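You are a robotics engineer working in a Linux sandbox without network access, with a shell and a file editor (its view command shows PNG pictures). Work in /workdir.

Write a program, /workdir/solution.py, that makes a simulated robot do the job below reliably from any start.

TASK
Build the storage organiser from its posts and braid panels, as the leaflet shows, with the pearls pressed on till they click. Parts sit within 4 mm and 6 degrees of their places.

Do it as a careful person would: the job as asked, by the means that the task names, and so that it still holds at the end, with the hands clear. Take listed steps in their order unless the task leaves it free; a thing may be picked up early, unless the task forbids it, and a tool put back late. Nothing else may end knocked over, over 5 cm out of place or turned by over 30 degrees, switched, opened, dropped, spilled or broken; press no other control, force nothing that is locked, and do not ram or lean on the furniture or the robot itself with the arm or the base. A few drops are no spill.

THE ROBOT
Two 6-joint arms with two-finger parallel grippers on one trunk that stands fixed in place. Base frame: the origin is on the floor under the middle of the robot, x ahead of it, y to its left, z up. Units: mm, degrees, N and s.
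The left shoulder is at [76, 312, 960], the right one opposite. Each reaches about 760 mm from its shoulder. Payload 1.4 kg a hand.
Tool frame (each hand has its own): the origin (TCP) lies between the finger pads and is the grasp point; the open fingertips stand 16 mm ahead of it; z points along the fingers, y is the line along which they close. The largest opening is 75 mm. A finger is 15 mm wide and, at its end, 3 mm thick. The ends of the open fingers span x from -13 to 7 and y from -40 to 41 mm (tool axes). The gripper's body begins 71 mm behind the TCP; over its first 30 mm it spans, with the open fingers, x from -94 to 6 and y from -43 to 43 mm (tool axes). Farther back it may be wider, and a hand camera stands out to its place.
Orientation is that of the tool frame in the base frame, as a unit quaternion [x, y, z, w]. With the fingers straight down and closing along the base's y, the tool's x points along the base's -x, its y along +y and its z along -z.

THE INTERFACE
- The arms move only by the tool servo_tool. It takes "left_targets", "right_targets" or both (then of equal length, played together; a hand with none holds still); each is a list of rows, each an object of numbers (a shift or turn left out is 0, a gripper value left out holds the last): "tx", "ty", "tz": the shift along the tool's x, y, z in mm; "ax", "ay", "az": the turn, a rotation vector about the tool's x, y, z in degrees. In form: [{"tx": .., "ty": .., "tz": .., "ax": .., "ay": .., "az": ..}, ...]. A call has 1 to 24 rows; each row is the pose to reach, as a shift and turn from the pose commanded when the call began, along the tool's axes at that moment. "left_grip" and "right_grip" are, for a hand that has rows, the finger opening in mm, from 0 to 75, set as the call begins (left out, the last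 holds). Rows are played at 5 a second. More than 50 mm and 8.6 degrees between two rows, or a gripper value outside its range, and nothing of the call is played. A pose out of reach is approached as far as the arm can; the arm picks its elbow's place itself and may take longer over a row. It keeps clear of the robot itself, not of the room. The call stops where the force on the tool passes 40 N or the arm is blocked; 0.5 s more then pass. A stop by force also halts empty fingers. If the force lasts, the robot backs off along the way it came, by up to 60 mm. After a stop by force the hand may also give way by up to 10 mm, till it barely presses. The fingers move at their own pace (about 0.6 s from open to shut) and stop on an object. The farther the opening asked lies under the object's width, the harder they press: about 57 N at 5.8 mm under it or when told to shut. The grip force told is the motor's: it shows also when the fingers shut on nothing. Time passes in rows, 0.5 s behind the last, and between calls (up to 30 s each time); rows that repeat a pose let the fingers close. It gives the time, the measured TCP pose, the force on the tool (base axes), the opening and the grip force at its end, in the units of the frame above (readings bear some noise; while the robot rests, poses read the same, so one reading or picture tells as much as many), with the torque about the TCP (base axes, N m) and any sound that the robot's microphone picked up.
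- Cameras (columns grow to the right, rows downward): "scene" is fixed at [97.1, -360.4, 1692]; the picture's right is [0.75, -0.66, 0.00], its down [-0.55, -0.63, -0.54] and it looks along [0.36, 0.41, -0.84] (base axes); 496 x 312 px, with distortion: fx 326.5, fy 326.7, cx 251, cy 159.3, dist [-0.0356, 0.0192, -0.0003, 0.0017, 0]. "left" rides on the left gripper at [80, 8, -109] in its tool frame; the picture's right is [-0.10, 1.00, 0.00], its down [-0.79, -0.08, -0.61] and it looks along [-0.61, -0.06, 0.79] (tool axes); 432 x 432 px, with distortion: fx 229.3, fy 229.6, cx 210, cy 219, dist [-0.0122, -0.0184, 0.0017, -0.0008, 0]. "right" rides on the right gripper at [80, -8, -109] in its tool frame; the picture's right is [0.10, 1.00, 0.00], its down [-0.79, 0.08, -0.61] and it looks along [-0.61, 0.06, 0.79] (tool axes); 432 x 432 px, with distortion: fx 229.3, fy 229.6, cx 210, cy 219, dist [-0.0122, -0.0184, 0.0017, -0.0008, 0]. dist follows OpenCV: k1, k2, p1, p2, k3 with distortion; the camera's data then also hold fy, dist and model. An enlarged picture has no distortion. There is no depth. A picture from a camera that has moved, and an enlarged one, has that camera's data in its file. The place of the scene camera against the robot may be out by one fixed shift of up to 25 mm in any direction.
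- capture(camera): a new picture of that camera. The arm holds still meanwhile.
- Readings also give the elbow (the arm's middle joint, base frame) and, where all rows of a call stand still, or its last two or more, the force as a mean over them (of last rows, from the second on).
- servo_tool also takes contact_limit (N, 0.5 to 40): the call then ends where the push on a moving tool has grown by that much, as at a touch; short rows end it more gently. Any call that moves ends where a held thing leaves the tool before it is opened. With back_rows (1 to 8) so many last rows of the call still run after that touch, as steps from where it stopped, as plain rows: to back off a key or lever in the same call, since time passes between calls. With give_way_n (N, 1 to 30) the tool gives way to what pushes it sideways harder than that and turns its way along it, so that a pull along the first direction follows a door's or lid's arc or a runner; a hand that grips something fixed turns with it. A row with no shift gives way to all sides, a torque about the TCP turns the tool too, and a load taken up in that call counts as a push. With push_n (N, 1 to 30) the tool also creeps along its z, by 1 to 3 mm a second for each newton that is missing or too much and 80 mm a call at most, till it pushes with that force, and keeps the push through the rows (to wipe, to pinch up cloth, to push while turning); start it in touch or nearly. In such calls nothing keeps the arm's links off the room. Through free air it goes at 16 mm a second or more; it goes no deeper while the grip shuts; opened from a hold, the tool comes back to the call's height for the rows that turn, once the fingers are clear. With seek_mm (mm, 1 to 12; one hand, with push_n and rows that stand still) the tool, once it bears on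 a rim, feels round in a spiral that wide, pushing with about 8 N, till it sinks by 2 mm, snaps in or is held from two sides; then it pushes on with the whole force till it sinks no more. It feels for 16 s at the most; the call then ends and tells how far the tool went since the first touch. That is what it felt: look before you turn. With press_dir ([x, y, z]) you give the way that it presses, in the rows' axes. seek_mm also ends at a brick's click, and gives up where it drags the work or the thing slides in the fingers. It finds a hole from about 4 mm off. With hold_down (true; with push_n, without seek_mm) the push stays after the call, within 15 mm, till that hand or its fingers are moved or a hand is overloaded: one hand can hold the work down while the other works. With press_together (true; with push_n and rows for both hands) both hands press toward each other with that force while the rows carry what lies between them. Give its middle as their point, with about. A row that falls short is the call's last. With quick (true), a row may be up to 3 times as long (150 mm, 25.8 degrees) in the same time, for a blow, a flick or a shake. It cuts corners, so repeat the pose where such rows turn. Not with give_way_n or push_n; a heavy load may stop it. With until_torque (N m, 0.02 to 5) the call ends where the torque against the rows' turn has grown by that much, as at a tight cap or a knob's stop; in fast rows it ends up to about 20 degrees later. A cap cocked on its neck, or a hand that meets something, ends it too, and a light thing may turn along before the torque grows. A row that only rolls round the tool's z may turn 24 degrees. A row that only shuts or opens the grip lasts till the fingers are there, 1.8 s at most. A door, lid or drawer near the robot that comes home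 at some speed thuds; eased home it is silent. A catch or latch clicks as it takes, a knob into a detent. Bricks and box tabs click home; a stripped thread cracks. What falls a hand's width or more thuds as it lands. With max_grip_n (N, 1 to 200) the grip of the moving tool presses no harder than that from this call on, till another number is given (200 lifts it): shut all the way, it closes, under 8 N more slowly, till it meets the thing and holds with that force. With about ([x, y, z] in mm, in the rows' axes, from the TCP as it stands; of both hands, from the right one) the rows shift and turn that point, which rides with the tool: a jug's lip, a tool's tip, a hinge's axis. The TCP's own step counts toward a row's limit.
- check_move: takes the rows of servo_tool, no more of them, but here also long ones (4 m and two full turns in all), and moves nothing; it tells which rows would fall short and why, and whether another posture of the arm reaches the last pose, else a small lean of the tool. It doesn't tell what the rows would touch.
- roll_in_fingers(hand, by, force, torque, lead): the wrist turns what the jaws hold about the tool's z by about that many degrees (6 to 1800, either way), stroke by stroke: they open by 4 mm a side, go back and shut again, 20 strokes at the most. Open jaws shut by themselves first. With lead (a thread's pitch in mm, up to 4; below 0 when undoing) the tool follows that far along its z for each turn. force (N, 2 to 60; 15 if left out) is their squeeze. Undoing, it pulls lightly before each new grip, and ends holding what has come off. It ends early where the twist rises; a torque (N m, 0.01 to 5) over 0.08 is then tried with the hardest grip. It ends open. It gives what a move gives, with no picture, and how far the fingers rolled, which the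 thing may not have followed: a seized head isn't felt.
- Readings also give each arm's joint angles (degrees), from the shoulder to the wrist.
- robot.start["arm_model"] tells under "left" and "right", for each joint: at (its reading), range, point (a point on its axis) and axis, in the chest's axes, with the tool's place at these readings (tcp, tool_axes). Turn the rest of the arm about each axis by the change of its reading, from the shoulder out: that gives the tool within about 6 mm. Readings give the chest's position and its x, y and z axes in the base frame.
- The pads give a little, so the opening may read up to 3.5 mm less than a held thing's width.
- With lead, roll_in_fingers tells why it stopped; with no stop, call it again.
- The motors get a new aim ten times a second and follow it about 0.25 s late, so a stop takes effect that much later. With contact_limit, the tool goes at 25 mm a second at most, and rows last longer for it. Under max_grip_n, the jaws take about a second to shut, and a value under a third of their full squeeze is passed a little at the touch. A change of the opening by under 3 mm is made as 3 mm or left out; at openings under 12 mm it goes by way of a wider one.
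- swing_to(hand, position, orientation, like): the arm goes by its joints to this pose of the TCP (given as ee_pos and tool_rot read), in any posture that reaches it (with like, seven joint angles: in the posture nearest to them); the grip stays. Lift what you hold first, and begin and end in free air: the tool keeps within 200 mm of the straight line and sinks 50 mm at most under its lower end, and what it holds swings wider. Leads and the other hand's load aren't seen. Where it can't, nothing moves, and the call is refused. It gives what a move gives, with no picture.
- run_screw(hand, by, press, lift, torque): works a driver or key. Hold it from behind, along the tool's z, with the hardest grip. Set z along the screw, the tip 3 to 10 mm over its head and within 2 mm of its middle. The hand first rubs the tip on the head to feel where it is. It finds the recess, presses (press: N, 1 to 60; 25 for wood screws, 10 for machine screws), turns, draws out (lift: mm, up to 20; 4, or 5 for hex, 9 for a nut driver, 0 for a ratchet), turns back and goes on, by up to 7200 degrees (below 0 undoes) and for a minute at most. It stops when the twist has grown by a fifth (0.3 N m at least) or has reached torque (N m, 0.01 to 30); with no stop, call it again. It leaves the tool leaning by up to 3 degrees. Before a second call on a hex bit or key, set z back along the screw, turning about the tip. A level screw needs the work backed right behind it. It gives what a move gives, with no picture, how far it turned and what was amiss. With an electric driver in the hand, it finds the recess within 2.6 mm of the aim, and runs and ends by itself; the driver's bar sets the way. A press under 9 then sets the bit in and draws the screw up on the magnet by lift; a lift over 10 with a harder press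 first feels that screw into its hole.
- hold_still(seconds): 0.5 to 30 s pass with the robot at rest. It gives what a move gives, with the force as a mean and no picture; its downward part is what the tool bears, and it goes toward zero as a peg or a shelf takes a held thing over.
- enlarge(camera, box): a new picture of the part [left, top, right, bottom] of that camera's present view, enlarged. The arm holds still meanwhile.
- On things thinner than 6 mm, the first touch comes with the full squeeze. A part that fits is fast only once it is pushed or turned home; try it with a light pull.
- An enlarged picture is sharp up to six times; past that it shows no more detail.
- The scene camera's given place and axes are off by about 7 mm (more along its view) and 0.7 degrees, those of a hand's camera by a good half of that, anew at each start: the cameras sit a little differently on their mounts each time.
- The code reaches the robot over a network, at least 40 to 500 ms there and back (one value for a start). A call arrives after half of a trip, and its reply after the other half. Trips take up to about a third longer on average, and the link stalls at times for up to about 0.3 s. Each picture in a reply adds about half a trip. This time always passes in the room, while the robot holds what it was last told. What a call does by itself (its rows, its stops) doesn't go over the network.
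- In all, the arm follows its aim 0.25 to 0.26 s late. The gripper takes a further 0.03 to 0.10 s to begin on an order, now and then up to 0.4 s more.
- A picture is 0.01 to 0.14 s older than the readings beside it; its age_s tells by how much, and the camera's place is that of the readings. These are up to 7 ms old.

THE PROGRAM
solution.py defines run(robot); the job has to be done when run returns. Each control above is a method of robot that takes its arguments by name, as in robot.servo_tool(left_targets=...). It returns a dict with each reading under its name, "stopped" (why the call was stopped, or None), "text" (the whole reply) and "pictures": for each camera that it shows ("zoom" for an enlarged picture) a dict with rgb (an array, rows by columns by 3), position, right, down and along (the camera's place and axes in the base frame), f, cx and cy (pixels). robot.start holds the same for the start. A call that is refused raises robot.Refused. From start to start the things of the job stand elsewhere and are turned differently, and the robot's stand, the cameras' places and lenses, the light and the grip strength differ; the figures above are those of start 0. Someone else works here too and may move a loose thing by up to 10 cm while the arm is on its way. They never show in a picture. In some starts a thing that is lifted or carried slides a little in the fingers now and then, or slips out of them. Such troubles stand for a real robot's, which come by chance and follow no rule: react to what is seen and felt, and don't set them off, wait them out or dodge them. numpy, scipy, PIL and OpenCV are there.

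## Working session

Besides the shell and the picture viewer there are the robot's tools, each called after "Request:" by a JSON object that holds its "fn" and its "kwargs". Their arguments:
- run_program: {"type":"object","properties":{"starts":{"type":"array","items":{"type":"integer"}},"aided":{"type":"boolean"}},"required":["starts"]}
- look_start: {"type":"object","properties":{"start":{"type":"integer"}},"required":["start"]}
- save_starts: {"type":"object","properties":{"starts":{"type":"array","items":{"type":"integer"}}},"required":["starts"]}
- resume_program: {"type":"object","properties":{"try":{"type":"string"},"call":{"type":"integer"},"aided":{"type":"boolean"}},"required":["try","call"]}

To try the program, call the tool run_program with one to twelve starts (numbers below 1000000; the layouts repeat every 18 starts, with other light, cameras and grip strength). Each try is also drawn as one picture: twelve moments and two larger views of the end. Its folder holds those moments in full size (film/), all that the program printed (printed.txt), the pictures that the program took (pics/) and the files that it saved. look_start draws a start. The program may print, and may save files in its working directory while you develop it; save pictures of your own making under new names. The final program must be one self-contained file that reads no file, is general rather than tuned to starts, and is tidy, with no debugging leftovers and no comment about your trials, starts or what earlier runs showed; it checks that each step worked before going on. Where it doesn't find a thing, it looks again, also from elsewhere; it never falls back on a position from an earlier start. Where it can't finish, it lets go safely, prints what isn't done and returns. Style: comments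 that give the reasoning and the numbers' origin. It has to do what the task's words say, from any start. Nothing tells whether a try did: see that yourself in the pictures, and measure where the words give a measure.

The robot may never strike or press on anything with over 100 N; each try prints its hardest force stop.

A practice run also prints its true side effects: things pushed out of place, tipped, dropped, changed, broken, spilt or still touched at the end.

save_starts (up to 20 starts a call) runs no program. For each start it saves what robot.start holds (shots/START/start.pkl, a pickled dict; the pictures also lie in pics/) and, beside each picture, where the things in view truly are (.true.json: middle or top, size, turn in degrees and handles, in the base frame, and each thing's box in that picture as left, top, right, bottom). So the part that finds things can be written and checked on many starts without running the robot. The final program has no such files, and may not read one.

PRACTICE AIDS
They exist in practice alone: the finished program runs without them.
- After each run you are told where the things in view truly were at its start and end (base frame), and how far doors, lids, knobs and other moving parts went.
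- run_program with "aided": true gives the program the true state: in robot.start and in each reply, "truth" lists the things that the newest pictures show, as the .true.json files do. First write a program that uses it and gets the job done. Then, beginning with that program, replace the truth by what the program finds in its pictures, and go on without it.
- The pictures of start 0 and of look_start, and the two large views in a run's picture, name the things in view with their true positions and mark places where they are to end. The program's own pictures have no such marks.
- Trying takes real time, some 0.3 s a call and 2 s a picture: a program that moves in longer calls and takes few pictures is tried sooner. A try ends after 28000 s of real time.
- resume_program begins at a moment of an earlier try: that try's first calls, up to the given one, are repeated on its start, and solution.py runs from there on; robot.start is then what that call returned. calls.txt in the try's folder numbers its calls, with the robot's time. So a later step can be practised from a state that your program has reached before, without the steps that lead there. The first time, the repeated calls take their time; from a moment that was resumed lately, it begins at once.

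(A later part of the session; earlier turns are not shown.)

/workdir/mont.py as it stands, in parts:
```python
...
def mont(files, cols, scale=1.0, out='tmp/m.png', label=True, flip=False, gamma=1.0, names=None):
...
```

Request:
{"fn": "run_program", "kwargs": {"starts": [58,59,62,63,64,65,66,67,68,69,70,71]}}

```text
start 58: the program ran to its end; ended at 1792 s after 748 calls; force stops 0; side effects: none; picture: runs/036_start58/film.png
truly, at the start (base frame, mm): organiser base middle [500.0, 100.0, 757.0], turned -90.0 degrees; corner post middle [386.0, 199.0, 792.0], turned 54.0 degrees; corner post middle [371.0, 458.0, 792.0], turned 79.0 degrees; dark post middle [367.0, 503.0, 788.0], turned -141.0 degrees; dark post middle [698.0, 459.0, 751.0], turned 113.0 degrees; corner post middle [672.0, 388.0, 751.0], turned -140.0 degrees; corner post middle [482.0, 487.0, 792.0], turned 49.0 degrees; braid panel middle [580.0, -110.0, 780.0], turned -90.0 degrees; braid panel middle [515.0, -235.0, 780.0], turned -90.0 degrees; braid panel middle [450.0, -110.0, 780.0], turned -90.0 degrees; braid panel middle [385.0, -235.0, 780.0], turned -90.0 degrees; braid panel middle [450.0, -235.0, 780.0], turned -90.0 degrees; braid panel middle [515.0, -110.0, 780.0], turned -90.0 degrees; handle divider middle [580.0, -235.0, 803.0], turned -90.0 degrees; pearl finial middle [302.0, 329.0, 761.0], turned -178.0 degrees; pearl finial middle [399.0, 267.0, 761.0], turned -122.0 degrees
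truly, at the end (base frame, mm): organiser base middle [369.0, 76.0, 757.0], turned -87.0 degrees; corner post middle [414.0, 179.0, 796.0], turned -87.0 degrees; corner post middle [323.0, -26.0, 796.0], turned -87.0 degrees; dark post middle [319.0, 74.0, 792.0], turned 3.0 degrees; dark post middle [418.0, 78.0, 792.0], turned 93.0 degrees; corner post middle [314.0, 174.0, 796.0], turned -177.0 degrees; corner post middle [423.0, -21.0, 796.0], turned 3.0 degrees; braid panel middle [320.0, 23.0, 796.0], turned -87.0 degrees; braid panel middle [316.0, 123.0, 796.0], turned -87.0 degrees; braid panel middle [421.0, 28.0, 796.0], turned -87.0 degrees; braid panel middle [417.0, 128.0, 796.0], turned -88.0 degrees; braid panel middle [364.0, 176.0, 796.0], turned -178.0 degrees; braid panel middle [373.0, -24.0, 796.0], turned -178.0 degrees; handle divider middle [368.0, 76.0, 819.0], turned 3.0 degrees; pearl finial middle [323.0, -26.0, 846.0], turned 3.0 degrees; pearl finial middle [414.0, 179.0, 846.0], turned -119.0 degrees
all parts are fitted

start 59: the program ran to its end; ended at 1404 s after 665 calls; force stops 0; side effects: none; picture: runs/036_start59/film.png
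truly, at the start (base frame, mm): organiser base middle [501.0, 96.0, 757.0], turned -91.0 degrees; corner post middle [504.0, 480.0, 792.0], turned -71.0 degrees; corner post middle [452.0, 491.0, 792.0], turned 157.0 degrees; dark post middle [374.0, 196.0, 788.0], turned -47.0 degrees; dark post middle [397.0, 322.0, 788.0], turned -132.0 degrees; corner post middle [355.0, 461.0, 792.0], turned -41.0 degrees; corner post middle [330.0, 199.0, 792.0], turned -152.0 degrees; braid panel middle [579.0, -115.0, 780.0], turned -91.0 degrees; braid panel middle [512.0, -239.0, 780.0], turned -91.0 degrees; braid panel middle [449.0, -114.0, 780.0], turned -91.0 degrees; braid panel middle [382.0, -238.0, 780.0], turned -91.0 degrees; braid panel middle [447.0, -239.0, 780.0], turned -91.0 degrees; braid panel middle [514.0, -114.0, 780.0], turned -91.0 degrees; handle divider middle [577.0, -240.0, 803.0], turned -91.0 degrees; pearl finial middle [566.0, 490.0, 761.0], turned -86.0 degrees; pearl finial middle [657.0, 480.0, 752.0], turned 146.0 degrees
truly, at the end (base frame, mm): organiser base middle [362.0, 73.0, 757.0], turned -88.0 degrees; corner post middle [416.0, -25.0, 796.0], turned -87.0 degrees; corner post middle [408.0, 174.0, 796.0], turned 93.0 degrees; dark post middle [312.0, 71.0, 792.0], turned -88.0 degrees; dark post middle [412.0, 74.0, 792.0], turned -178.0 degrees; corner post middle [308.0, 171.0, 796.0], turned -178.0 degrees; corner post middle [316.0, -29.0, 796.0], turned -178.0 degrees; braid panel middle [313.0, 20.0, 796.0], turned -87.0 degrees; braid panel middle [310.0, 120.0, 796.0], turned -88.0 degrees; braid panel middle [413.0, 25.0, 796.0], turned -87.0 degrees; braid panel middle [409.0, 124.0, 796.0], turned -88.0 degrees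; braid panel middle [358.0, 173.0, 796.0], turned -178.0 degrees; braid panel middle [365.0, -28.0, 796.0], turned -178.0 degrees; handle divider middle [362.0, 73.0, 819.0], turned 2.0 degrees; pearl finial middle [416.0, -25.0, 846.0], turned -2.0 degrees; pearl finial middle [316.0, -29.0, 846.0], turned -145.0 degrees
all parts are fitted

start 62: the program ran to its end; ended at 1124 s after 630 calls; force stops 0; side effects: none; picture: runs/036_start62/film.png
truly, at the start (base frame, mm): organiser base middle [500.0, 50.0, 757.0], turned -90.0 degrees; corner post middle [451.0, 444.0, 792.0], turned -8.0 degrees; corner post middle [400.0, 387.0, 792.0], turned 95.0 degrees; dark post middle [531.0, 416.0, 788.0], turned -155.0 degrees; dark post middle [409.0, 244.0, 788.0], turned 170.0 degrees; corner post middle [597.0, 453.0, 792.0], turned 90.0 degrees; corner post middle [326.0, 151.0, 792.0], turned -96.0 degrees; braid panel middle [580.0, -160.0, 780.0], turned -90.0 degrees; braid panel middle [515.0, -285.0, 780.0], turned -90.0 degrees; braid panel middle [450.0, -160.0, 780.0], turned -90.0 degrees; braid panel middle [385.0, -285.0, 780.0], turned -90.0 degrees; braid panel middle [450.0, -285.0, 780.0], turned -90.0 degrees; braid panel middle [515.0, -160.0, 780.0], turned -90.0 degrees; handle divider middle [580.0, -285.0, 803.0], turned -90.0 degrees; pearl finial middle [396.0, 105.0, 761.0], turned -52.0 degrees; pearl finial middle [342.0, 336.0, 761.0], turned 119.0 degrees
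truly, at the end (base frame, mm): organiser base middle [370.0, 23.0, 757.0], turned -89.0 degrees; corner post middle [322.0, -78.0, 796.0], turned -179.0 degrees; corner post middle [318.0, 122.0, 796.0], turned 1.0 degrees; dark post middle [320.0, 22.0, 792.0], turned -179.0 degrees; dark post middle [420.0, 24.0, 792.0], turned -179.0 degrees; corner post middle [422.0, -76.0, 796.0], turned 92.0 degrees; corner post middle [418.0, 124.0, 796.0], turned -87.0 degrees; braid panel middle [321.0, -28.0, 796.0], turned -89.0 degrees; braid panel middle [319.0, 71.0, 796.0], turned -89.0 degrees; braid panel middle [421.0, -26.0, 796.0], turned -89.0 degrees; braid panel middle [419.0, 73.0, 796.0], turned -89.0 degrees; braid panel middle [368.0, 123.0, 796.0], turned -179.0 degrees; braid panel middle [372.0, -76.0, 796.0], turned -179.0 degrees; handle divider middle [369.0, 23.0, 819.0], turned 2.0 degrees; pearl finial middle [318.0, 122.0, 846.0], turned -1.0 degrees; pearl finial middle [322.0, -78.0, 846.0], turned 123.0 degrees
all parts are fitted

start 63: the program ran to its end; ended at 1305 s after 657 calls; force stops 0; side effects: none; picture: runs/036_start63/film.png
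truly, at the start (base frame, mm): organiser base middle [449.0, -53.0, 757.0], turned -91.0 degrees; corner post middle [407.0, 229.0, 792.0], turned -48.0 degrees; corner post middle [369.0, 288.0, 792.0], turned -105.0 degrees; dark post middle [429.0, 339.0, 788.0], turned -56.0 degrees; dark post middle [603.0, 248.0, 779.0], turned -151.0 degrees; corner post middle [274.0, 203.0, 792.0], turned 161.0 degrees; corner post middle [406.0, 148.0, 792.0], turned 6.0 degrees; braid panel middle [525.0, -265.0, 780.0], turned -91.0 degrees; braid panel middle [458.0, -389.0, 780.0], turned -91.0 degrees; braid panel middle [395.0, -263.0, 780.0], turned -91.0 degrees; braid panel middle [328.0, -386.0, 780.0], turned -91.0 degrees; braid panel middle [393.0, -387.0, 780.0], turned -91.0 degrees; braid panel middle [460.0, -264.0, 780.0], turned -91.0 degrees; handle divider middle [523.0, -390.0, 803.0], turned -91.0 degrees; pearl finial middle [294.0, 72.0, 761.0], turned 9.0 degrees; pearl finial middle [280.0, 313.0, 761.0], turned -134.0 degrees
truly, at the end (base frame, mm): organiser base middle [363.0, -20.0, 757.0], turned -92.0 degrees; corner post middle [310.0, -118.0, 796.0], turned 178.0 degrees; corner post middle [315.0, 82.0, 796.0], turned 89.0 degrees; dark post middle [412.0, -21.0, 792.0], turned -91.0 degrees; dark post middle [312.0, -18.0, 792.0], turned 178.0 degrees; corner post middle [410.0, -121.0, 796.0], turned -1.0 degrees; corner post middle [415.0, 79.0, 796.0], turned -1.0 degrees; braid panel middle [311.0, -68.0, 796.0], turned -91.0 degrees; braid panel middle [314.0, 31.0, 796.0], turned -92.0 degrees; braid panel middle [411.0, -71.0, 796.0], turned -92.0 degrees; braid panel middle [414.0, 28.0, 796.0], turned 88.0 degrees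; braid panel middle [365.0, 80.0, 796.0], turned 178.0 degrees; braid panel middle [359.0, -120.0, 796.0], turned 178.0 degrees; handle divider middle [362.0, -20.0, 819.0], turned -1.0 degrees; pearl finial middle [315.0, 82.0, 846.0], turned -3.0 degrees; pearl finial middle [310.0, -118.0, 846.0], turned -89.0 degrees
all parts are fitted

start 64: the program ran to its end; ended at 1416 s after 699 calls; force stops 0; side effects: none; picture: runs/036_start64/film.png
truly, at the start (base frame, mm): organiser base middle [450.0, -50.0, 757.0], turned -90.0 degrees; corner post middle [360.0, 225.0, 792.0], turned 103.0 degrees; corner post middle [584.0, 263.0, 783.0], turned 73.0 degrees; dark post middle [508.0, 334.0, 788.0], turned 102.0 degrees; dark post middle [323.0, 326.0, 788.0], turned 103.0 degrees; corner post middle [417.0, 359.0, 792.0], turned -85.0 degrees; corner post middle [262.0, 218.0, 792.0], turned 28.0 degrees; braid panel middle [530.0, -260.0, 780.0], turned -90.0 degrees; braid panel middle [465.0, -385.0, 780.0], turned -90.0 degrees; braid panel middle [400.0, -260.0, 780.0], turned -90.0 degrees; braid panel middle [335.0, -385.0, 780.0], turned -90.0 degrees; braid panel middle [400.0, -385.0, 780.0], turned -90.0 degrees; braid panel middle [465.0, -260.0, 780.0], turned -90.0 degrees; handle divider middle [530.0, -385.0, 803.0], turned -90.0 degrees; pearl finial middle [309.0, -1.0, 761.0], turned -131.0 degrees; pearl finial middle [262.0, 159.0, 761.0], turned -165.0 degrees
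truly, at the end (base frame, mm): organiser base middle [369.0, -18.0, 757.0], turned -90.0 degrees; corner post middle [319.0, 82.0, 796.0], turned 0.0 degrees; corner post middle [419.0, 82.0, 796.0], turned 0.0 degrees; dark post middle [319.0, -18.0, 792.0], turned 90.0 degrees; dark post middle [419.0, -19.0, 792.0], turned -90.0 degrees; corner post middle [319.0, -118.0, 796.0], turned 180.0 degrees; corner post middle [419.0, -118.0, 796.0], turned 1.0 degrees; braid panel middle [318.0, -67.0, 796.0], turned -90.0 degrees; braid panel middle [320.0, 31.0, 796.0], turned -90.0 degrees; braid panel middle [419.0, -69.0, 796.0], turned -90.0 degrees; braid panel middle [419.0, 31.0, 796.0], turned 90.0 degrees; braid panel middle [369.0, 81.0, 796.0], turned 0.0 degrees; braid panel middle [369.0, -118.0, 796.0], turned 179.0 degrees; handle divider middle [369.0, -19.0, 819.0], turned 0.0 degrees; pearl finial middle [419.0, -118.0, 846.0], turned -60.0 degrees; pearl finial middle [419.0, 82.0, 846.0], turned -50.0 degrees
all parts are fitted

start 65: the program ran to its end; ended at 1569 s after 810 calls; force stops 0; side effects: none; picture: runs/036_start65/film.png
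truly, at the start (base frame, mm): organiser base middle [500.0, 100.0, 757.0], turned -90.0 degrees; corner post middle [339.0, 322.0, 792.0], turned -47.0 degrees; corner post middle [340.0, 270.0, 792.0], turned -177.0 degrees; dark post middle [382.0, 228.0, 788.0], turned -64.0 degrees; dark post middle [655.0, 399.0, 779.0], turned 112.0 degrees; corner post middle [328.0, 388.0, 792.0], turned 82.0 degrees; corner post middle [580.0, 457.0, 792.0], turned 19.0 degrees; braid panel middle [580.0, -110.0, 780.0], turned -90.0 degrees; braid panel middle [515.0, -235.0, 780.0], turned -90.0 degrees; braid panel middle [450.0, -110.0, 780.0], turned -90.0 degrees; braid panel middle [385.0, -235.0, 780.0], turned -90.0 degrees; braid panel middle [450.0, -235.0, 780.0], turned -90.0 degrees; braid panel middle [515.0, -110.0, 780.0], turned -90.0 degrees; handle divider middle [580.0, -235.0, 803.0], turned -90.0 degrees; pearl finial middle [339.0, 227.0, 761.0], turned 144.0 degrees; pearl finial middle [406.0, 285.0, 761.0], turned 47.0 degrees
truly, at the end (base frame, mm): organiser base middle [359.0, 74.0, 757.0], turned -88.0 degrees; corner post middle [306.0, 172.0, 796.0], turned -180.0 degrees; corner post middle [312.0, -27.0, 796.0], turned 1.0 degrees; dark post middle [309.0, 72.0, 792.0], turned -88.0 degrees; dark post middle [409.0, 76.0, 792.0], turned 92.0 degrees; corner post middle [406.0, 176.0, 796.0], turned -87.0 degrees; corner post middle [413.0, -24.0, 796.0], turned 2.0 degrees; braid panel middle [310.0, 22.0, 796.0], turned -88.0 degrees; braid panel middle [308.0, 122.0, 796.0], turned -89.0 degrees; braid panel middle [411.0, 26.0, 796.0], turned -88.0 degrees; braid panel middle [407.0, 125.0, 796.0], turned -88.0 degrees; braid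 panel middle [356.0, 174.0, 796.0], turned -178.0 degrees; braid panel middle [362.0, -27.0, 796.0], turned -178.0 degrees; handle divider middle [359.0, 74.0, 819.0], turned 2.0 degrees; pearl finial middle [306.0, 172.0, 846.0], turned -58.0 degrees; pearl finial middle [312.0, -27.0, 846.0], turned -58.0 degrees
all parts are fitted

start 66: the program ran to its end; ended at 2052 s after 899 calls; force stops 0; side effects: og pearl on the floor; picture: runs/036_start66/film.png
truly, at the start (base frame, mm): organiser base middle [500.0, 50.0, 757.0], turned -90.0 degrees; corner post middle [448.0, 244.0, 792.0], turned 61.0 degrees; corner post middle [662.0, 355.0, 783.0], turned -102.0 degrees; dark post middle [318.0, 127.0, 788.0], turned -78.0 degrees; dark post middle [582.0, 450.0, 788.0], turned -173.0 degrees; corner post middle [437.0, 348.0, 792.0], turned 12.0 degrees; corner post middle [425.0, 430.0, 792.0], turned -178.0 degrees; braid panel middle [580.0, -160.0, 780.0], turned -90.0 degrees; braid panel middle [515.0, -285.0, 780.0], turned -90.0 degrees; braid panel middle [450.0, -160.0, 780.0], turned -90.0 degrees; braid panel middle [385.0, -285.0, 780.0], turned -90.0 degrees; braid panel middle [450.0, -285.0, 780.0], turned -90.0 degrees; braid panel middle [515.0, -160.0, 780.0], turned -90.0 degrees; handle divider middle [580.0, -285.0, 803.0], turned -90.0 degrees; pearl finial middle [372.0, 370.0, 761.0], turned -35.0 degrees; pearl finial middle [371.0, 158.0, 761.0], turned 80.0 degrees
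truly, at the end (base frame, mm): organiser base middle [367.0, 23.0, 757.0], turned -87.0 degrees; corner post middle [412.0, 126.0, 796.0], turned 4.0 degrees; corner post middle [423.0, -78.0, 799.0], turned -177.0 degrees; dark post middle [318.0, 20.0, 792.0], turned -87.0 degrees; dark post middle [417.0, 26.0, 792.0], turned -177.0 degrees; corner post middle [312.0, 121.0, 796.0], turned -87.0 degrees; corner post middle [323.0, -83.0, 799.0], turned -177.0 degrees; braid panel middle [320.0, -31.0, 796.0], turned -87.0 degrees; braid panel middle [315.0, 70.0, 796.0], turned -87.0 degrees; braid panel middle [420.0, -25.0, 796.0], turned -87.0 degrees; braid panel middle [414.0, 76.0, 796.0], turned -87.0 degrees; braid panel middle [362.0, 123.0, 796.0], turned -178.0 degrees; braid panel middle [374.0, -81.0, 796.0], turned -177.0 degrees; handle divider middle [368.0, 24.0, 819.0], turned 3.0 degrees; pearl finial middle [412.0, 126.0, 846.0], turned -170.0 degrees; pearl finial middle [323.0, -89.0, 848.0], turned 130.0 degrees
stopped: no grasp takes the next part on
not in place: pearl

start 67: the program ran to its end; ended at 1408 s after 664 calls; force stops 0; side effects: none; picture: runs/036_start67/film.png
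truly, at the start (base frame, mm): organiser base middle [500.0, 50.0, 757.0], turned -90.0 degrees; corner post middle [531.0, 446.0, 792.0], turned 150.0 degrees; corner post middle [358.0, 446.0, 792.0], turned -16.0 degrees; dark post middle [326.0, 228.0, 788.0], turned -106.0 degrees; dark post middle [336.0, 127.0, 788.0], turned 113.0 degrees; corner post middle [427.0, 250.0, 792.0], turned 126.0 degrees; corner post middle [635.0, 348.0, 783.0], turned 28.0 degrees; braid panel middle [580.0, -160.0, 780.0], turned -90.0 degrees; braid panel middle [515.0, -285.0, 780.0], turned -90.0 degrees; braid panel middle [450.0, -160.0, 780.0], turned -90.0 degrees; braid panel middle [385.0, -285.0, 780.0], turned -90.0 degrees; braid panel middle [450.0, -285.0, 780.0], turned -90.0 degrees; braid panel middle [515.0, -160.0, 780.0], turned -90.0 degrees; handle divider middle [580.0, -285.0, 803.0], turned -90.0 degrees; pearl finial middle [267.0, 105.0, 755.0], turned 66.0 degrees; pearl finial middle [343.0, 347.0, 761.0], turned -55.0 degrees
truly, at the end (base frame, mm): organiser base middle [370.0, 22.0, 757.0], turned -91.0 degrees; corner post middle [421.0, 121.0, 796.0], turned 90.0 degrees; corner post middle [321.0, 122.0, 796.0], turned 179.0 degrees; dark post middle [419.0, 21.0, 792.0], turned 179.0 degrees; dark post middle [319.0, 22.0, 792.0], turned 89.0 degrees; corner post middle [318.0, -78.0, 796.0], turned -1.0 degrees; corner post middle [419.0, -79.0, 796.0], turned 0.0 degrees; braid panel middle [319.0, -28.0, 796.0], turned -91.0 degrees; braid panel middle [320.0, 71.0, 796.0], turned -91.0 degrees; braid panel middle [419.0, -29.0, 796.0], turned -90.0 degrees; braid panel middle [420.0, 70.0, 796.0], turned -91.0 degrees; braid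 panel middle [371.0, 121.0, 796.0], turned 179.0 degrees; braid panel middle [368.0, -79.0, 796.0], turned 179.0 degrees; handle divider middle [370.0, 21.0, 819.0], turned -1.0 degrees; pearl finial middle [419.0, -79.0, 846.0], turned 4.0 degrees; pearl finial middle [421.0, 121.0, 846.0], turned -85.0 degrees
all parts are fitted

start 68: the program ran to its end; ended at 1232 s after 659 calls; force stops 0; side effects: none; picture: runs/036_start68/film.png
truly, at the start (base frame, mm): organiser base middle [500.0, -50.0, 757.0], turned -90.0 degrees; corner post middle [314.0, 201.0, 792.0], turned 127.0 degrees; corner post middle [630.0, 262.0, 783.0], turned -23.0 degrees; dark post middle [534.0, 313.0, 788.0], turned 122.0 degrees; dark post middle [606.0, -6.0, 788.0], turned 98.0 degrees; corner post middle [381.0, 180.0, 792.0], turned 37.0 degrees; corner post middle [346.0, 110.0, 792.0], turned 65.0 degrees; braid panel middle [580.0, -260.0, 780.0], turned -90.0 degrees; braid panel middle [515.0, -385.0, 780.0], turned -90.0 degrees; braid panel middle [450.0, -260.0, 780.0], turned -90.0 degrees; braid panel middle [385.0, -385.0, 780.0], turned -90.0 degrees; braid panel middle [450.0, -385.0, 780.0], turned -90.0 degrees; braid panel middle [515.0, -260.0, 780.0], turned -90.0 degrees; handle divider middle [580.0, -385.0, 803.0], turned -90.0 degrees; pearl finial middle [328.0, 317.0, 761.0], turned -154.0 degrees; pearl finial middle [496.0, 356.0, 761.0], turned 94.0 degrees
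truly, at the end (base frame, mm): organiser base middle [363.0, -16.0, 757.0], turned -92.0 degrees; corner post middle [310.0, -115.0, 796.0], turned 88.0 degrees; corner post middle [410.0, -117.0, 796.0], turned -91.0 degrees; dark post middle [413.0, -18.0, 792.0], turned 89.0 degrees; dark post middle [313.0, -15.0, 792.0], turned 88.0 degrees; corner post middle [416.0, 83.0, 796.0], turned 0.0 degrees; corner post middle [316.0, 85.0, 796.0], turned -1.0 degrees; braid panel middle [311.0, -65.0, 796.0], turned -92.0 degrees; braid panel middle [315.0, 34.0, 796.0], turned -92.0 degrees; braid panel middle [411.0, -68.0, 796.0], turned -92.0 degrees; braid panel middle [414.0, 32.0, 796.0], turned -92.0 degrees; braid panel middle [365.0, 83.0, 796.0], turned 179.0 degrees; braid panel middle [360.0, -117.0, 796.0], turned 179.0 degrees; handle divider middle [363.0, -17.0, 819.0], turned -1.0 degrees; pearl finial middle [316.0, 85.0, 846.0], turned -88.0 degrees; pearl finial middle [416.0, 83.0, 846.0], turned 33.0 degrees
all parts are fitted

start 69: the program ran to its end; ended at 2138 s after 1034 calls; force stops 0; side effects: none; picture: runs/036_start69/film.png
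truly, at the start (base frame, mm): organiser base middle [550.0, 0.0, 757.0], turned -90.0 degrees; corner post middle [691.0, 250.0, 783.0], turned -116.0 degrees; corner post middle [497.0, 374.0, 792.0], turned -48.0 degrees; dark post middle [395.0, 151.0, 788.0], turned -117.0 degrees; dark post middle [494.0, 263.0, 788.0], turned -66.0 degrees; corner post middle [688.0, 311.0, 783.0], turned 172.0 degrees; corner post middle [377.0, 199.0, 792.0], turned 27.0 degrees; braid panel middle [630.0, -210.0, 780.0], turned -90.0 degrees; braid panel middle [565.0, -335.0, 780.0], turned -90.0 degrees; braid panel middle [500.0, -210.0, 780.0], turned -90.0 degrees; braid panel middle [435.0, -335.0, 780.0], turned -90.0 degrees; braid panel middle [500.0, -335.0, 780.0], turned -90.0 degrees; braid panel middle [565.0, -210.0, 780.0], turned -90.0 degrees; handle divider middle [630.0, -335.0, 803.0], turned -90.0 degrees; pearl finial middle [585.0, 385.0, 761.0], turned -136.0 degrees; pearl finial middle [418.0, 53.0, 761.0], turned 104.0 degrees
truly, at the end (base frame, mm): organiser base middle [418.0, 12.0, 757.0], turned -86.0 degrees; corner post middle [474.0, -85.0, 796.0], turned -176.0 degrees; corner post middle [374.0, -92.0, 796.0], turned -86.0 degrees; dark post middle [368.0, 8.0, 792.0], turned -176.0 degrees; dark post middle [468.0, 15.0, 792.0], turned -86.0 degrees; corner post middle [461.0, 114.0, 796.0], turned -176.0 degrees; corner post middle [362.0, 108.0, 796.0], turned 3.0 degrees; braid panel middle [370.0, -41.0, 796.0], turned -86.0 degrees; braid panel middle [364.0, 58.0, 796.0], turned 93.0 degrees; braid panel middle [471.0, -35.0, 796.0], turned -86.0 degrees; braid panel middle [464.0, 64.0, 796.0], turned 94.0 degrees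; braid panel middle [411.0, 111.0, 796.0], turned -177.0 degrees; braid panel middle [424.0, -88.0, 796.0], turned -176.0 degrees; handle divider middle [419.0, 11.0, 819.0], turned 3.0 degrees; pearl finial middle [461.0, 114.0, 846.0], turned 35.0 degrees; pearl finial middle [474.0, -85.0, 846.0], turned -152.0 degrees
all parts are fitted

start 70: the program ran to its end; ended at 1314 s after 619 calls; force stops 0; side effects: none; picture: runs/036_start70/film.png
truly, at the start (base frame, mm): organiser base middle [500.0, 50.0, 757.0], turned -90.0 degrees; corner post middle [570.0, 420.0, 792.0], turned 162.0 degrees; corner post middle [450.0, 209.0, 792.0], turned -127.0 degrees; dark post middle [675.0, 341.0, 779.0], turned -21.0 degrees; dark post middle [306.0, 360.0, 788.0], turned 148.0 degrees; corner post middle [340.0, 408.0, 792.0], turned -42.0 degrees; corner post middle [425.0, 396.0, 792.0], turned -33.0 degrees; braid panel middle [580.0, -160.0, 780.0], turned -90.0 degrees; braid panel middle [515.0, -285.0, 780.0], turned -90.0 degrees; braid panel middle [450.0, -160.0, 780.0], turned -90.0 degrees; braid panel middle [385.0, -285.0, 780.0], turned -90.0 degrees; braid panel middle [450.0, -285.0, 780.0], turned -90.0 degrees; braid panel middle [515.0, -160.0, 780.0], turned -90.0 degrees; handle divider middle [580.0, -285.0, 803.0], turned -90.0 degrees; pearl finial middle [346.0, 115.0, 761.0], turned 63.0 degrees; pearl finial middle [252.0, 311.0, 752.0], turned 155.0 degrees
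truly, at the end (base frame, mm): organiser base middle [369.0, 27.0, 757.0], turned -87.0 degrees; corner post middle [424.0, -70.0, 796.0], turned 93.0 degrees; corner post middle [413.0, 129.0, 796.0], turned -176.0 degrees; dark post middle [318.0, 24.0, 792.0], turned 3.0 degrees; dark post middle [418.0, 29.0, 792.0], turned 93.0 degrees; corner post middle [313.0, 124.0, 796.0], turned -177.0 degrees; corner post middle [324.0, -76.0, 796.0], turned -177.0 degrees; braid panel middle [321.0, -26.0, 796.0], turned -87.0 degrees; braid panel middle [316.0, 73.0, 796.0], turned -87.0 degrees; braid panel middle [420.0, -21.0, 796.0], turned -87.0 degrees; braid panel middle [415.0, 79.0, 796.0], turned -87.0 degrees; braid panel middle [363.0, 126.0, 796.0], turned -177.0 degrees; braid panel middle [373.0, -74.0, 796.0], turned -177.0 degrees; handle divider middle [368.0, 26.0, 819.0], turned 3.0 degrees; pearl finial middle [413.0, 129.0, 846.0], turned -31.0 degrees; pearl finial middle [313.0, 124.0, 846.0], turned 154.0 degrees
all parts are fitted

start 71: the program ran to its end; ended at 1560 s after 672 calls; force stops 0; side effects: none; picture: runs/036_start71/film.png
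truly, at the start (base frame, mm): organiser base middle [500.0, 50.0, 757.0], turned -90.0 degrees; corner post middle [661.0, 290.0, 783.0], turned -12.0 degrees; corner post middle [385.0, 157.0, 792.0], turned -143.0 degrees; dark post middle [379.0, 265.0, 788.0], turned 38.0 degrees; dark post middle [321.0, 362.0, 788.0], turned 12.0 degrees; corner post middle [494.0, 411.0, 792.0], turned -138.0 degrees; corner post middle [316.0, 314.0, 792.0], turned -137.0 degrees; braid panel middle [580.0, -160.0, 780.0], turned -90.0 degrees; braid panel middle [515.0, -285.0, 780.0], turned -90.0 degrees; braid panel middle [450.0, -160.0, 780.0], turned -90.0 degrees; braid panel middle [385.0, -285.0, 780.0], turned -90.0 degrees; braid panel middle [450.0, -285.0, 780.0], turned -90.0 degrees; braid panel middle [515.0, -160.0, 780.0], turned -90.0 degrees; handle divider middle [580.0, -285.0, 803.0], turned -90.0 degrees; pearl finial middle [567.0, 448.0, 761.0], turned 57.0 degrees; pearl finial middle [457.0, 240.0, 761.0], turned -32.0 degrees
truly, at the end (base frame, mm): organiser base middle [365.0, 28.0, 757.0], turned -90.0 degrees; corner post middle [415.0, -72.0, 796.0], turned -89.0 degrees; corner post middle [415.0, 128.0, 796.0], turned 91.0 degrees; dark post middle [315.0, 28.0, 792.0], turned 0.0 degrees; dark post middle [415.0, 28.0, 792.0], turned -180.0 degrees; corner post middle [315.0, -72.0, 796.0], turned 90.0 degrees; corner post middle [315.0, 128.0, 796.0], turned 90.0 degrees; braid panel middle [314.0, -22.0, 796.0], turned -90.0 degrees; braid panel middle [314.0, 77.0, 796.0], turned -90.0 degrees; braid panel middle [415.0, -21.0, 796.0], turned -90.0 degrees; braid panel middle [414.0, 77.0, 796.0], turned -90.0 degrees;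 braid panel middle [365.0, 127.0, 796.0], turned -180.0 degrees; braid panel middle [365.0, -73.0, 796.0], turned -180.0 degrees; handle divider middle [365.0, 27.0, 819.0], turned 0.0 degrees; pearl finial middle [415.0, 128.0, 846.0], turned 10.0 degrees; pearl finial middle [315.0, -72.0, 846.0], turned -119.0 degrees
all parts are fitted
```

View /workdir/runs/036_start66/film.png

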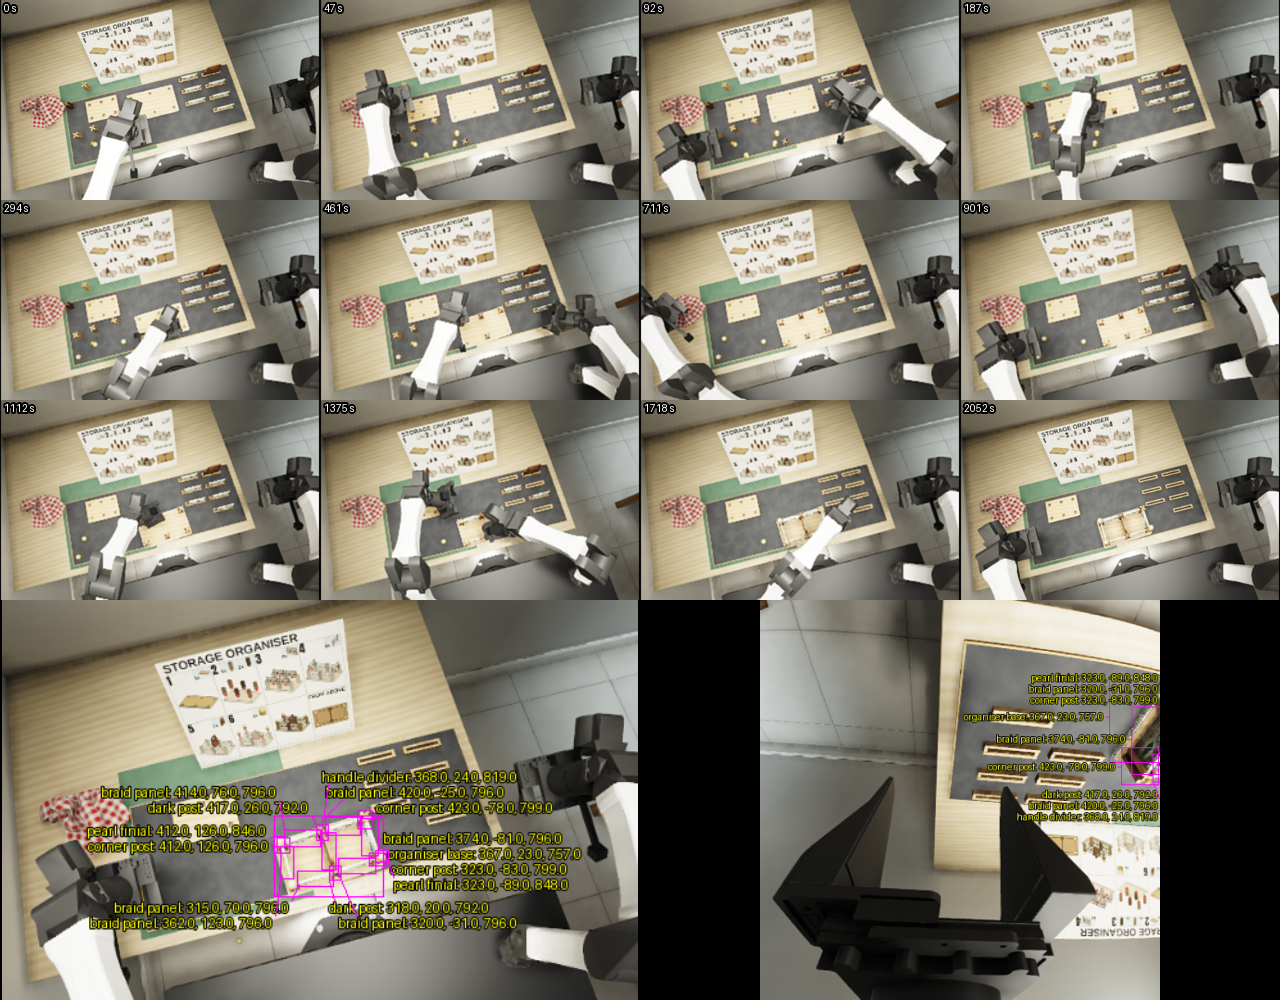

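```bash
cd /workdir && ls runs/036_start66 runs/036_start66/film; ls runs/036_start66/pics | wc -l; sed -n '1,3p;560,575p' runs/036_start66/calls.txt | cut -c1-220
```

```text
runs/036_start66:
calls.txt
film
film.png
pics
printed.txt
solution.py

runs/036_start66/film:
00_0s.png
01_47s.png
02_92s.png
03_187s.png
04_294s.png
05_461s.png
06_711s.png
07_901s.png
08_1112s.png
09_1375s.png
10_1718s.png
11_2052s.png
610
1 1.5 s swing_to
2 2.7 s swing_to
3 4.4 s swing_to
560 1250.5 s servo_tool
561 1252.8 s servo_tool
562 1254.3 s servo_tool
563 1256.0 s servo_tool
564 1256.4 s enlarge
565 1256.9 s enlarge
566 1261.4 s servo_tool
567 1262.7 s servo_tool
568 1264.8 s servo_tool
569 1266.4 s servo_tool
570 1268.9 s servo_tool
571 1270.0 s swing_to
572 1273.3 s servo_tool
573 1275.0 s servo_tool
574 1275.5 s enlarge
575 1278.2 s servo_tool
```

```bash
cd /workdir && ls runs/036_start66/pics | grep png | awk -F_ '$1>690' | tr '\n' ' '; echo; awk '$1>690 {printf "%s:%s:%s ", $1,int($2),substr($4,1,3)}' runs/036_start66/calls.txt; cat mont.py
```

```text
693_zoom.png 705_zoom.png 706_zoom.png 709_zoom.png 710_zoom.png 718_zoom.png 719_zoom.png 729_zoom.png 738_zoom.png 739_zoom.png 741_zoom.png 742_zoom.png 749_zoom.png 750_zoom.png 759_zoom.png 771_zoom.png 772_zoom.png 775_zoom.png 776_zoom.png 780_zoom.png 781_zoom.png 788_zoom.png 798_zoom.png 800_zoom.png 814_zoom.png 820_zoom.png 822_zoom.png 838_zoom.png 846_zoom.png 848_zoom.png 865_left.png 866_zoom.png 868_left.png 869_zoom.png 871_left.png 872_zoom.png 874_left.png 875_zoom.png 878_zoom.png 879_zoom.png 883_left.png 884_zoom.png 886_left.png 887_zoom.png 889_left.png 890_zoom.png 892_left.png 893_zoom.png 900_left.png 901_zoom.png 903_left.png 904_zoom.png 907_left.png 908_zoom.png 910_left.png 911_zoom.png 914_zoom.png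 915_zoom.png 919_left.png 920_zoom.png 922_left.png 923_zoom.png 925_left.png 926_zoom.png 928_left.png 929_zoom.png 935_left.png 936_zoom.png 938_left.png 939_zoom.png 941_left.png 942_zoom.png 944_left.png 945_zoom.png 948_zoom.png 949_zoom.png 955_left.png 956_zoom.png 958_left.png 959_zoom.png 961_left.png 962_zoom.png 964_left.png 965_zoom.png 
691:1539:ser 692:1540:ser 693:1542:ser 694:1543:swi 695:1547:ser 696:1549:ser 697:1549:enl 698:1552:ser 699:1554:ser 700:1556:ser 701:1560:ser 702:1562:ser 703:1564:ser 704:1569:ser 705:1570:ser 706:1572:ser 707:1577:ser 708:1580:ser 709:1580:enl 710:1581:enl 711:1585:ser 712:1587:ser 713:1587:enl 714:1588:enl 715:1592:ser 716:1594:ser 717:1595:ser 718:1596:enl 719:1596:enl 720:1601:ser 721:1603:ser 722:1604:ser 723:1606:ser 724:1631:ser 725:1632:enl 726:1634:ser 727:1636:ser 728:1638:ser 729:1640:ser 730:1641:swi 731:1646:ser 732:1648:ser 733:1652:ser 734:1653:ser 735:1654:enl 736:1657:ser 737:1657:enl 738:1660:ser 739:1661:ser 740:1663:ser 741:1665:ser 742:1666:ser 743:1668:ser 744:1669:ser 745:1671:ser 746:1673:ser 747:1686:ser 748:1688:swi 749:1691:ser 750:1693:ser 751:1693:enl 752:1696:ser 753:1698:ser 754:1700:ser 755:1706:ser 756:1710:ser 757:1710:enl 758:1713:ser 759:1714:enl 760:1716:ser 761:1717:ser 762:1719:ser 763:1721:ser 764:1723:ser 765:1724:ser 766:1725:ser 767:1728:ser 768:1730:ser 769:1739:ser 770:1741:swi 771:1745:ser 772:1749:ser 773:1752:ser 774:1752:enl 775:1755:ser 776:1757:ser 777:1759:ser 778:1764:ser 779:1768:ser 780:1771:ser 781:1773:ser 782:1773:enl 783:1776:ser 784:1777:enl 785:1779:ser 786:1781:ser 787:1783:ser 788:1784:ser 789:1786:ser 790:1788:ser 791:1789:ser 792:1791:ser 793:1793:ser 794:1801:swi 795:1804:ser 796:1807:ser 797:1809:hol 798:1811:ser 799:1814:ser 800:1814:cap 801:1814:enl 802:1819:ser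 803:1820:cap 804:1820:enl 805:1825:ser 806:1825:cap 807:1826:enl 808:1831:ser 809:1831:cap 810:1832:enl 811:1842:ser 812:1844:ser 813:1845:enl 814:1846:enl 815:1848:hol 816:1851:ser 817:1853:ser 818:1853:cap 819:1854:enl 820:1859:ser 821:1859:cap 822:1860:enl 823:1864:ser 824:1865:cap 825:1865:enl 826:1871:ser 827:1871:cap 828:1872:enl 829:1885:ser 830:1887:ser 831:1888:hol 832:1891:ser 833:1894:ser 834:1897:ser 835:1898:cap 836:1898:enl 837:1903:ser 838:1903:cap 839:1904:enl 840:1909:ser 841:1909:cap 842:1909:enl 843:1915:ser 844:1915:cap 845:1916:enl 846:1924:ser 847:1926:ser 848:1926:enl 849:1927:enl 850:1929:hol 851:1931:ser 852:1934:ser 853:1935:cap 854:1935:enl 855:1940:ser 856:1940:cap 857:1941:enl 858:1946:ser 859:1946:cap 860:1947:enl 861:1952:ser 862:1952:cap 863:1953:enl 864:1963:ser 865:1967:ser 866:1969:hol 867:1971:ser 868:1973:ser 869:1974:cap 870:1974:enl 871:1979:ser 872:1980:cap 873:1980:enl 874:1985:ser 875:1985:cap 876:1986:enl 877:1991:ser 878:1992:cap 879:1992:enl 880:2006:ser 881:2008:ser 882:2008:enl 883:2009:enl 884:2011:hol 885:2015:ser 886:2018:ser 887:2022:ser 888:2022:cap 889:2023:enl 890:2027:ser 891:2028:cap 892:2028:enl 893:2033:ser 894:2033:cap 895:2034:enl 896:2039:ser 897:2040:cap 898:2040:enl 899:2052:ser import sys, cv2, numpy as np
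def mont(files, cols, scale=1.0, out='tmp/m.png', label=True, flip=False, gamma=1.0, names=None):
    ims=[cv2.imread(f) if isinstance(f,str) else f for f in files]
    if flip: ims=[i[::-1,::-1] for i in ims]
    if gamma!=1: ims=[(255*(i/255.)**gamma).astype(np.uint8) for i in ims]
    ims=[cv2.resize(i,None,fx=scale,fy=scale,interpolation=cv2.INTER_CUBIC if scale>1 else cv2.INTER_AREA) for i in ims]
    h=max(i.shape[0] for i in ims); w=max(i.shape[1] for i in ims)
    rows=(len(ims)+cols-1)//cols
    M=np.zeros((rows*h,cols*w,3),np.uint8)
    for k,i in enumerate(ims):
        r,c=divmod(k,cols); M[r*h:r*h+i.shape[0],c*w:c*w+i.shape[1]]=i
        if label:
            t=names[k] if names else files[k].split('/')[-1][:-4] if isinstance(files[k],str) else str(k)
            cv2.putText(M,t,(c*w+3,r*h+14),cv2.FONT_HERSHEY_SIMPLEX,0.45,(0,255,255),1)
    cv2.imwrite(out,M)
if __name__=='__main__':
    mont(sys.argv[3:],int(sys.argv[1]),float(sys.argv[2]),flip=False,gamma=0.9)
```

```bash
cd /workdir && P=runs/036_start66/pics; python3 - <<'EOF'
from mont import mont
import glob
P='runs/036_start66/pics/'
fs=[glob.glob(P+'%d_*.png'%n)[0] for n in (788,798,800,814,820,822,838,846,848,866,869,875)]
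mont(fs,4,0.62,flip=True,gamma=0.8)
import cv2; print(cv2.imread(fs[0]).shape)
EOF
```

```text
(432, 432, 3)
```

View /workdir/tmp/m.png

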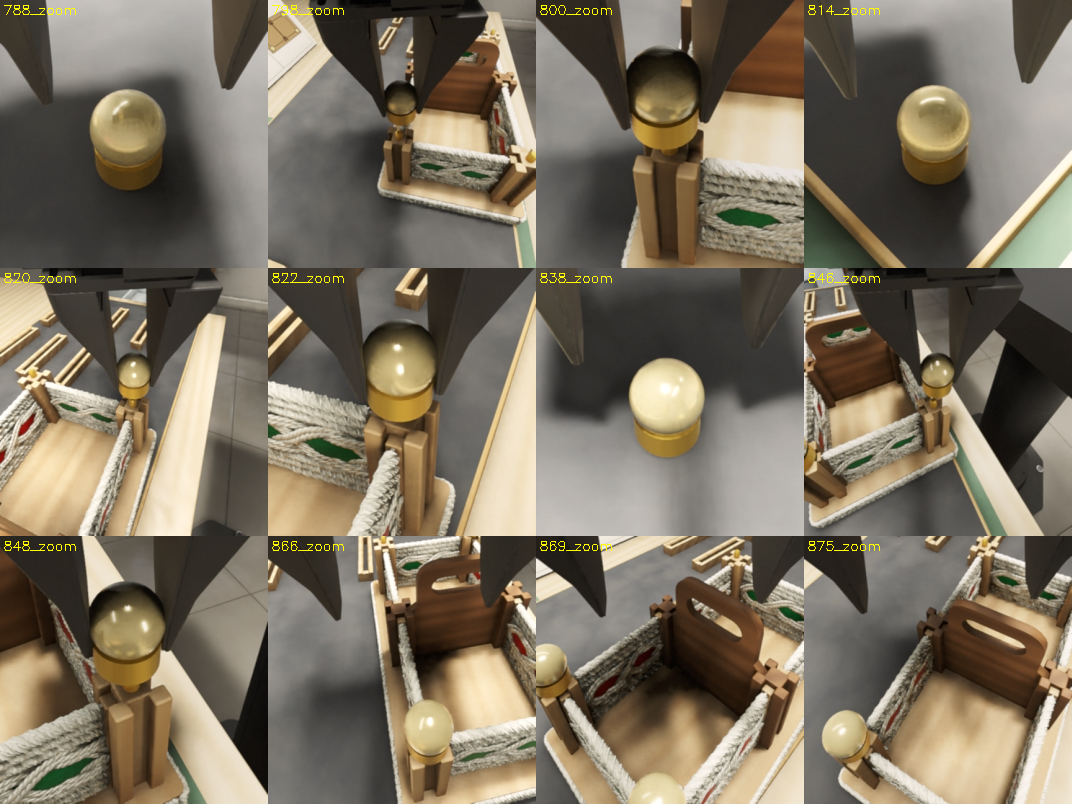

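```bash
cd /workdir && python3 - <<'EOF'
from mont import mont
import glob,cv2
fs=sorted(glob.glob('runs/036_start66/film/*.png'))
ims=[cv2.imread(f) for f in fs]; print(ims[0].shape)
h,w=ims[0].shape[:2]
sel=[0,4,5,6,7,8]
mont([ims[k][int(h*.3):,int(w*.05):int(w*.8)] for k in sel],3,1.1*496/w,names=[fs[k][-11:] for k in sel])
EOF
awk '$1>130 && $1<430 && $4!="servo_tool" {printf "%s:%s:%s ", $1,int($2),substr($4,1,3)}' runs/036_start66/calls.txt
```

```text
(400, 640, 3)
132:227:swi 136:236:enl 148:265:swi 153:277:enl 167:303:enl 172:316:enl 182:340:enl 183:340:enl 185:345:enl 186:346:enl 194:359:enl 195:360:enl 199:369:swi 203:378:enl 211:395:enl 213:399:enl 221:411:enl 225:418:swi 228:424:enl 235:439:enl 237:443:enl 244:454:enl 248:462:swi 251:467:enl 259:489:enl 261:492:enl 269:505:enl 273:514:swi 276:521:enl 284:539:enl 286:542:enl 293:553:enl 297:564:swi 300:574:enl 311:602:swi 315:612:enl 316:613:enl 317:615:hol 321:628:cap 322:628:enl 324:634:cap 325:634:enl 327:639:cap 328:640:enl 330:645:cap 331:645:enl 333:673:cap 334:673:enl 336:678:cap 337:679:enl 339:684:cap 340:685:enl 342:689:cap 343:689:enl 345:698:cap 346:699:enl 348:702:cap 349:703:enl 351:707:cap 352:707:enl 354:711:cap 355:712:enl 358:728:cap 359:728:enl 361:733:cap 362:734:enl 364:739:cap 365:740:enl 367:744:cap 368:745:enl 370:759:cap 371:759:enl 373:764:cap 374:764:enl 376:769:cap 377:769:enl 379:773:cap 380:774:enl 383:798:cap 384:798:enl 386:803:cap 387:804:enl 389:809:cap 390:810:enl 392:815:cap 393:816:enl 396:831:cap 397:832:enl 401:845:cap 402:846:enl 407:862:cap 408:863:enl 410:866:cap 411:867:enl 413:871:cap 414:872:enl 418:907:cap 419:908:enl 421:912:cap 422:913:enl 424:917:cap 425:917:enl 427:922:cap 428:922:enl 
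```

View /workdir/tmp/m.png

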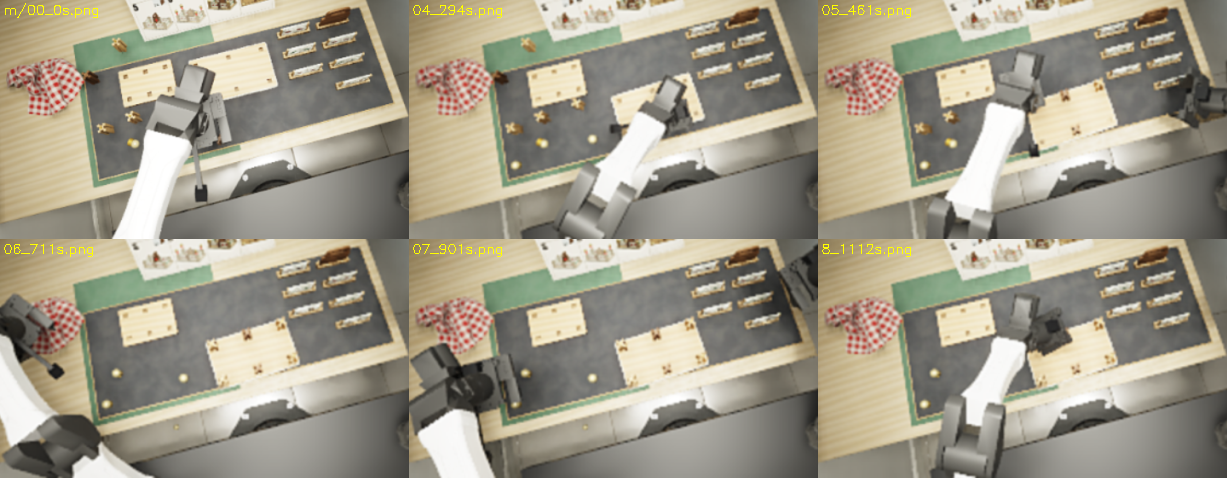

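```bash
cd /workdir && cat > tmp/pc.py <<'EOF'
# montage of the program's pictures by call number: pc.py RUN_startS from to [cols scale]
import sys,glob
sys.path.insert(0,'/workdir')
from mont import mont
d='/workdir/runs/'+sys.argv[1]; a,b=int(sys.argv[2]),int(sys.argv[3])
calls=[l.split() for l in open(d+'/calls.txt')]; calls=[c for c in calls if c[3] in('enlarge','capture')]
fs=[f for f in sorted(glob.glob(d+'/pics/*.png'),key=lambda f:int(f.split('/')[-1].split('_')[0])) if not f.split('/')[-1].startswith('000_')]
assert len(fs)==len(calls),(len(fs),len(calls))
sel=[(f,'%s %ss'%(c[0],c[1])) for f,c in zip(fs,calls) if a<=int(c[0])<=b]
mont([s[0] for s in sel],int(sys.argv[4]) if len(sys.argv)>4 else 4,float(sys.argv[5]) if len(sys.argv)>5 else .6,flip=True,gamma=.8,names=[s[1] for s in sel])
print([s[0].split('/')[-1] for s in sel])
EOF
python3 tmp/pc.py 036_start66 293 325; awk '$1>292 && $1<322 {printf "%s:%s:%s ", $1,int($2),substr($4,1,3)}' runs/036_start66/calls.txt
```

```text
['336_zoom.png', '344_zoom.png', '360_zoom.png', '361_zoom.png', '366_left.png', '367_zoom.png', '369_left.png', '370_zoom.png']
293:553:enl 294:557:ser 295:558:ser 296:563:ser 297:564:swi 298:568:ser 299:573:ser 300:574:enl 301:576:ser 302:578:ser 303:580:ser 304:585:ser 305:591:ser 306:593:ser 307:595:ser 308:597:ser 309:599:ser 310:601:ser 311:602:swi 312:607:ser 313:610:ser 314:612:ser 315:612:enl 316:613:enl 317:615:hol 318:620:ser 319:625:ser 320:627:ser 321:628:cap 
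```

View /workdir/tmp/m.png

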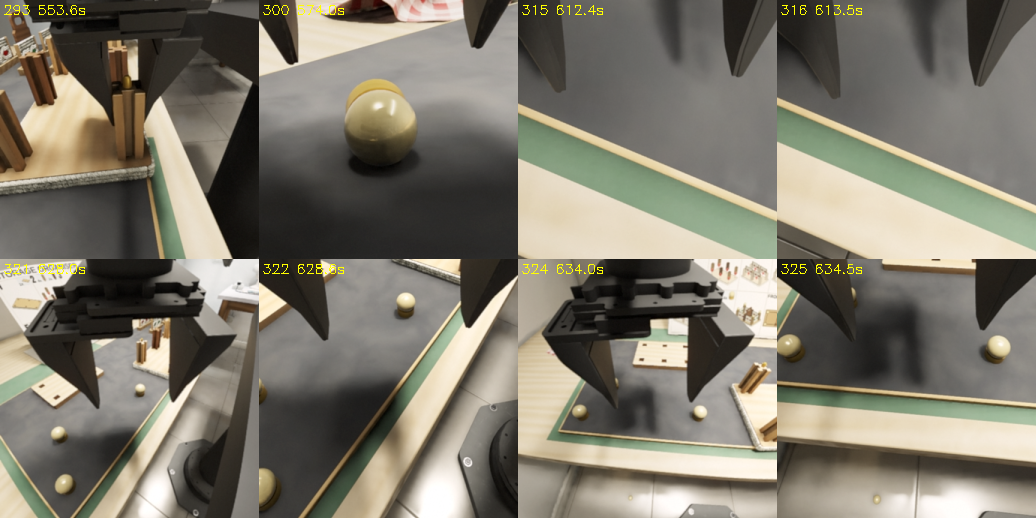

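```bash
cd /workdir && python3 - <<'EOF'
from mont import mont
import glob,cv2
fs=sorted(glob.glob('runs/036_start66/film/*.png'))
ims=[cv2.imread(f) for f in fs]
sel=[1,2,3,4,5,6]
mont([ims[k][190:380,100:340] for k in sel],3,1.7,names=[fs[k][-11:] for k in sel])
EOF
awk '$1>85 && $1<135 {printf "%s:%s:%s ", $1,int($2),substr($4,1,3)}' runs/036_start66/calls.txt
```

```text
86:102:hol 87:102:cap 88:103:enl 89:103:enl 90:105:swi 91:139:ser 92:141:ser 93:141:enl 94:144:ser 95:146:ser 96:148:ser 97:150:ser 98:153:ser 99:155:ser 100:157:ser 101:157:enl 102:161:ser 103:161:enl 104:163:ser 105:164:ser 106:166:ser 107:168:ser 108:170:ser 109:171:ser 110:172:enl 111:175:ser 112:176:ser 113:181:ser 114:182:swi 115:187:ser 116:189:ser 117:191:ser 118:191:enl 119:194:ser 120:198:ser 121:199:ser 122:201:ser 123:206:ser 124:210:ser 125:212:ser 126:214:ser 127:216:ser 128:218:ser 129:220:ser 130:222:ser 131:226:ser 132:227:swi 133:231:ser 134:234:ser 
```

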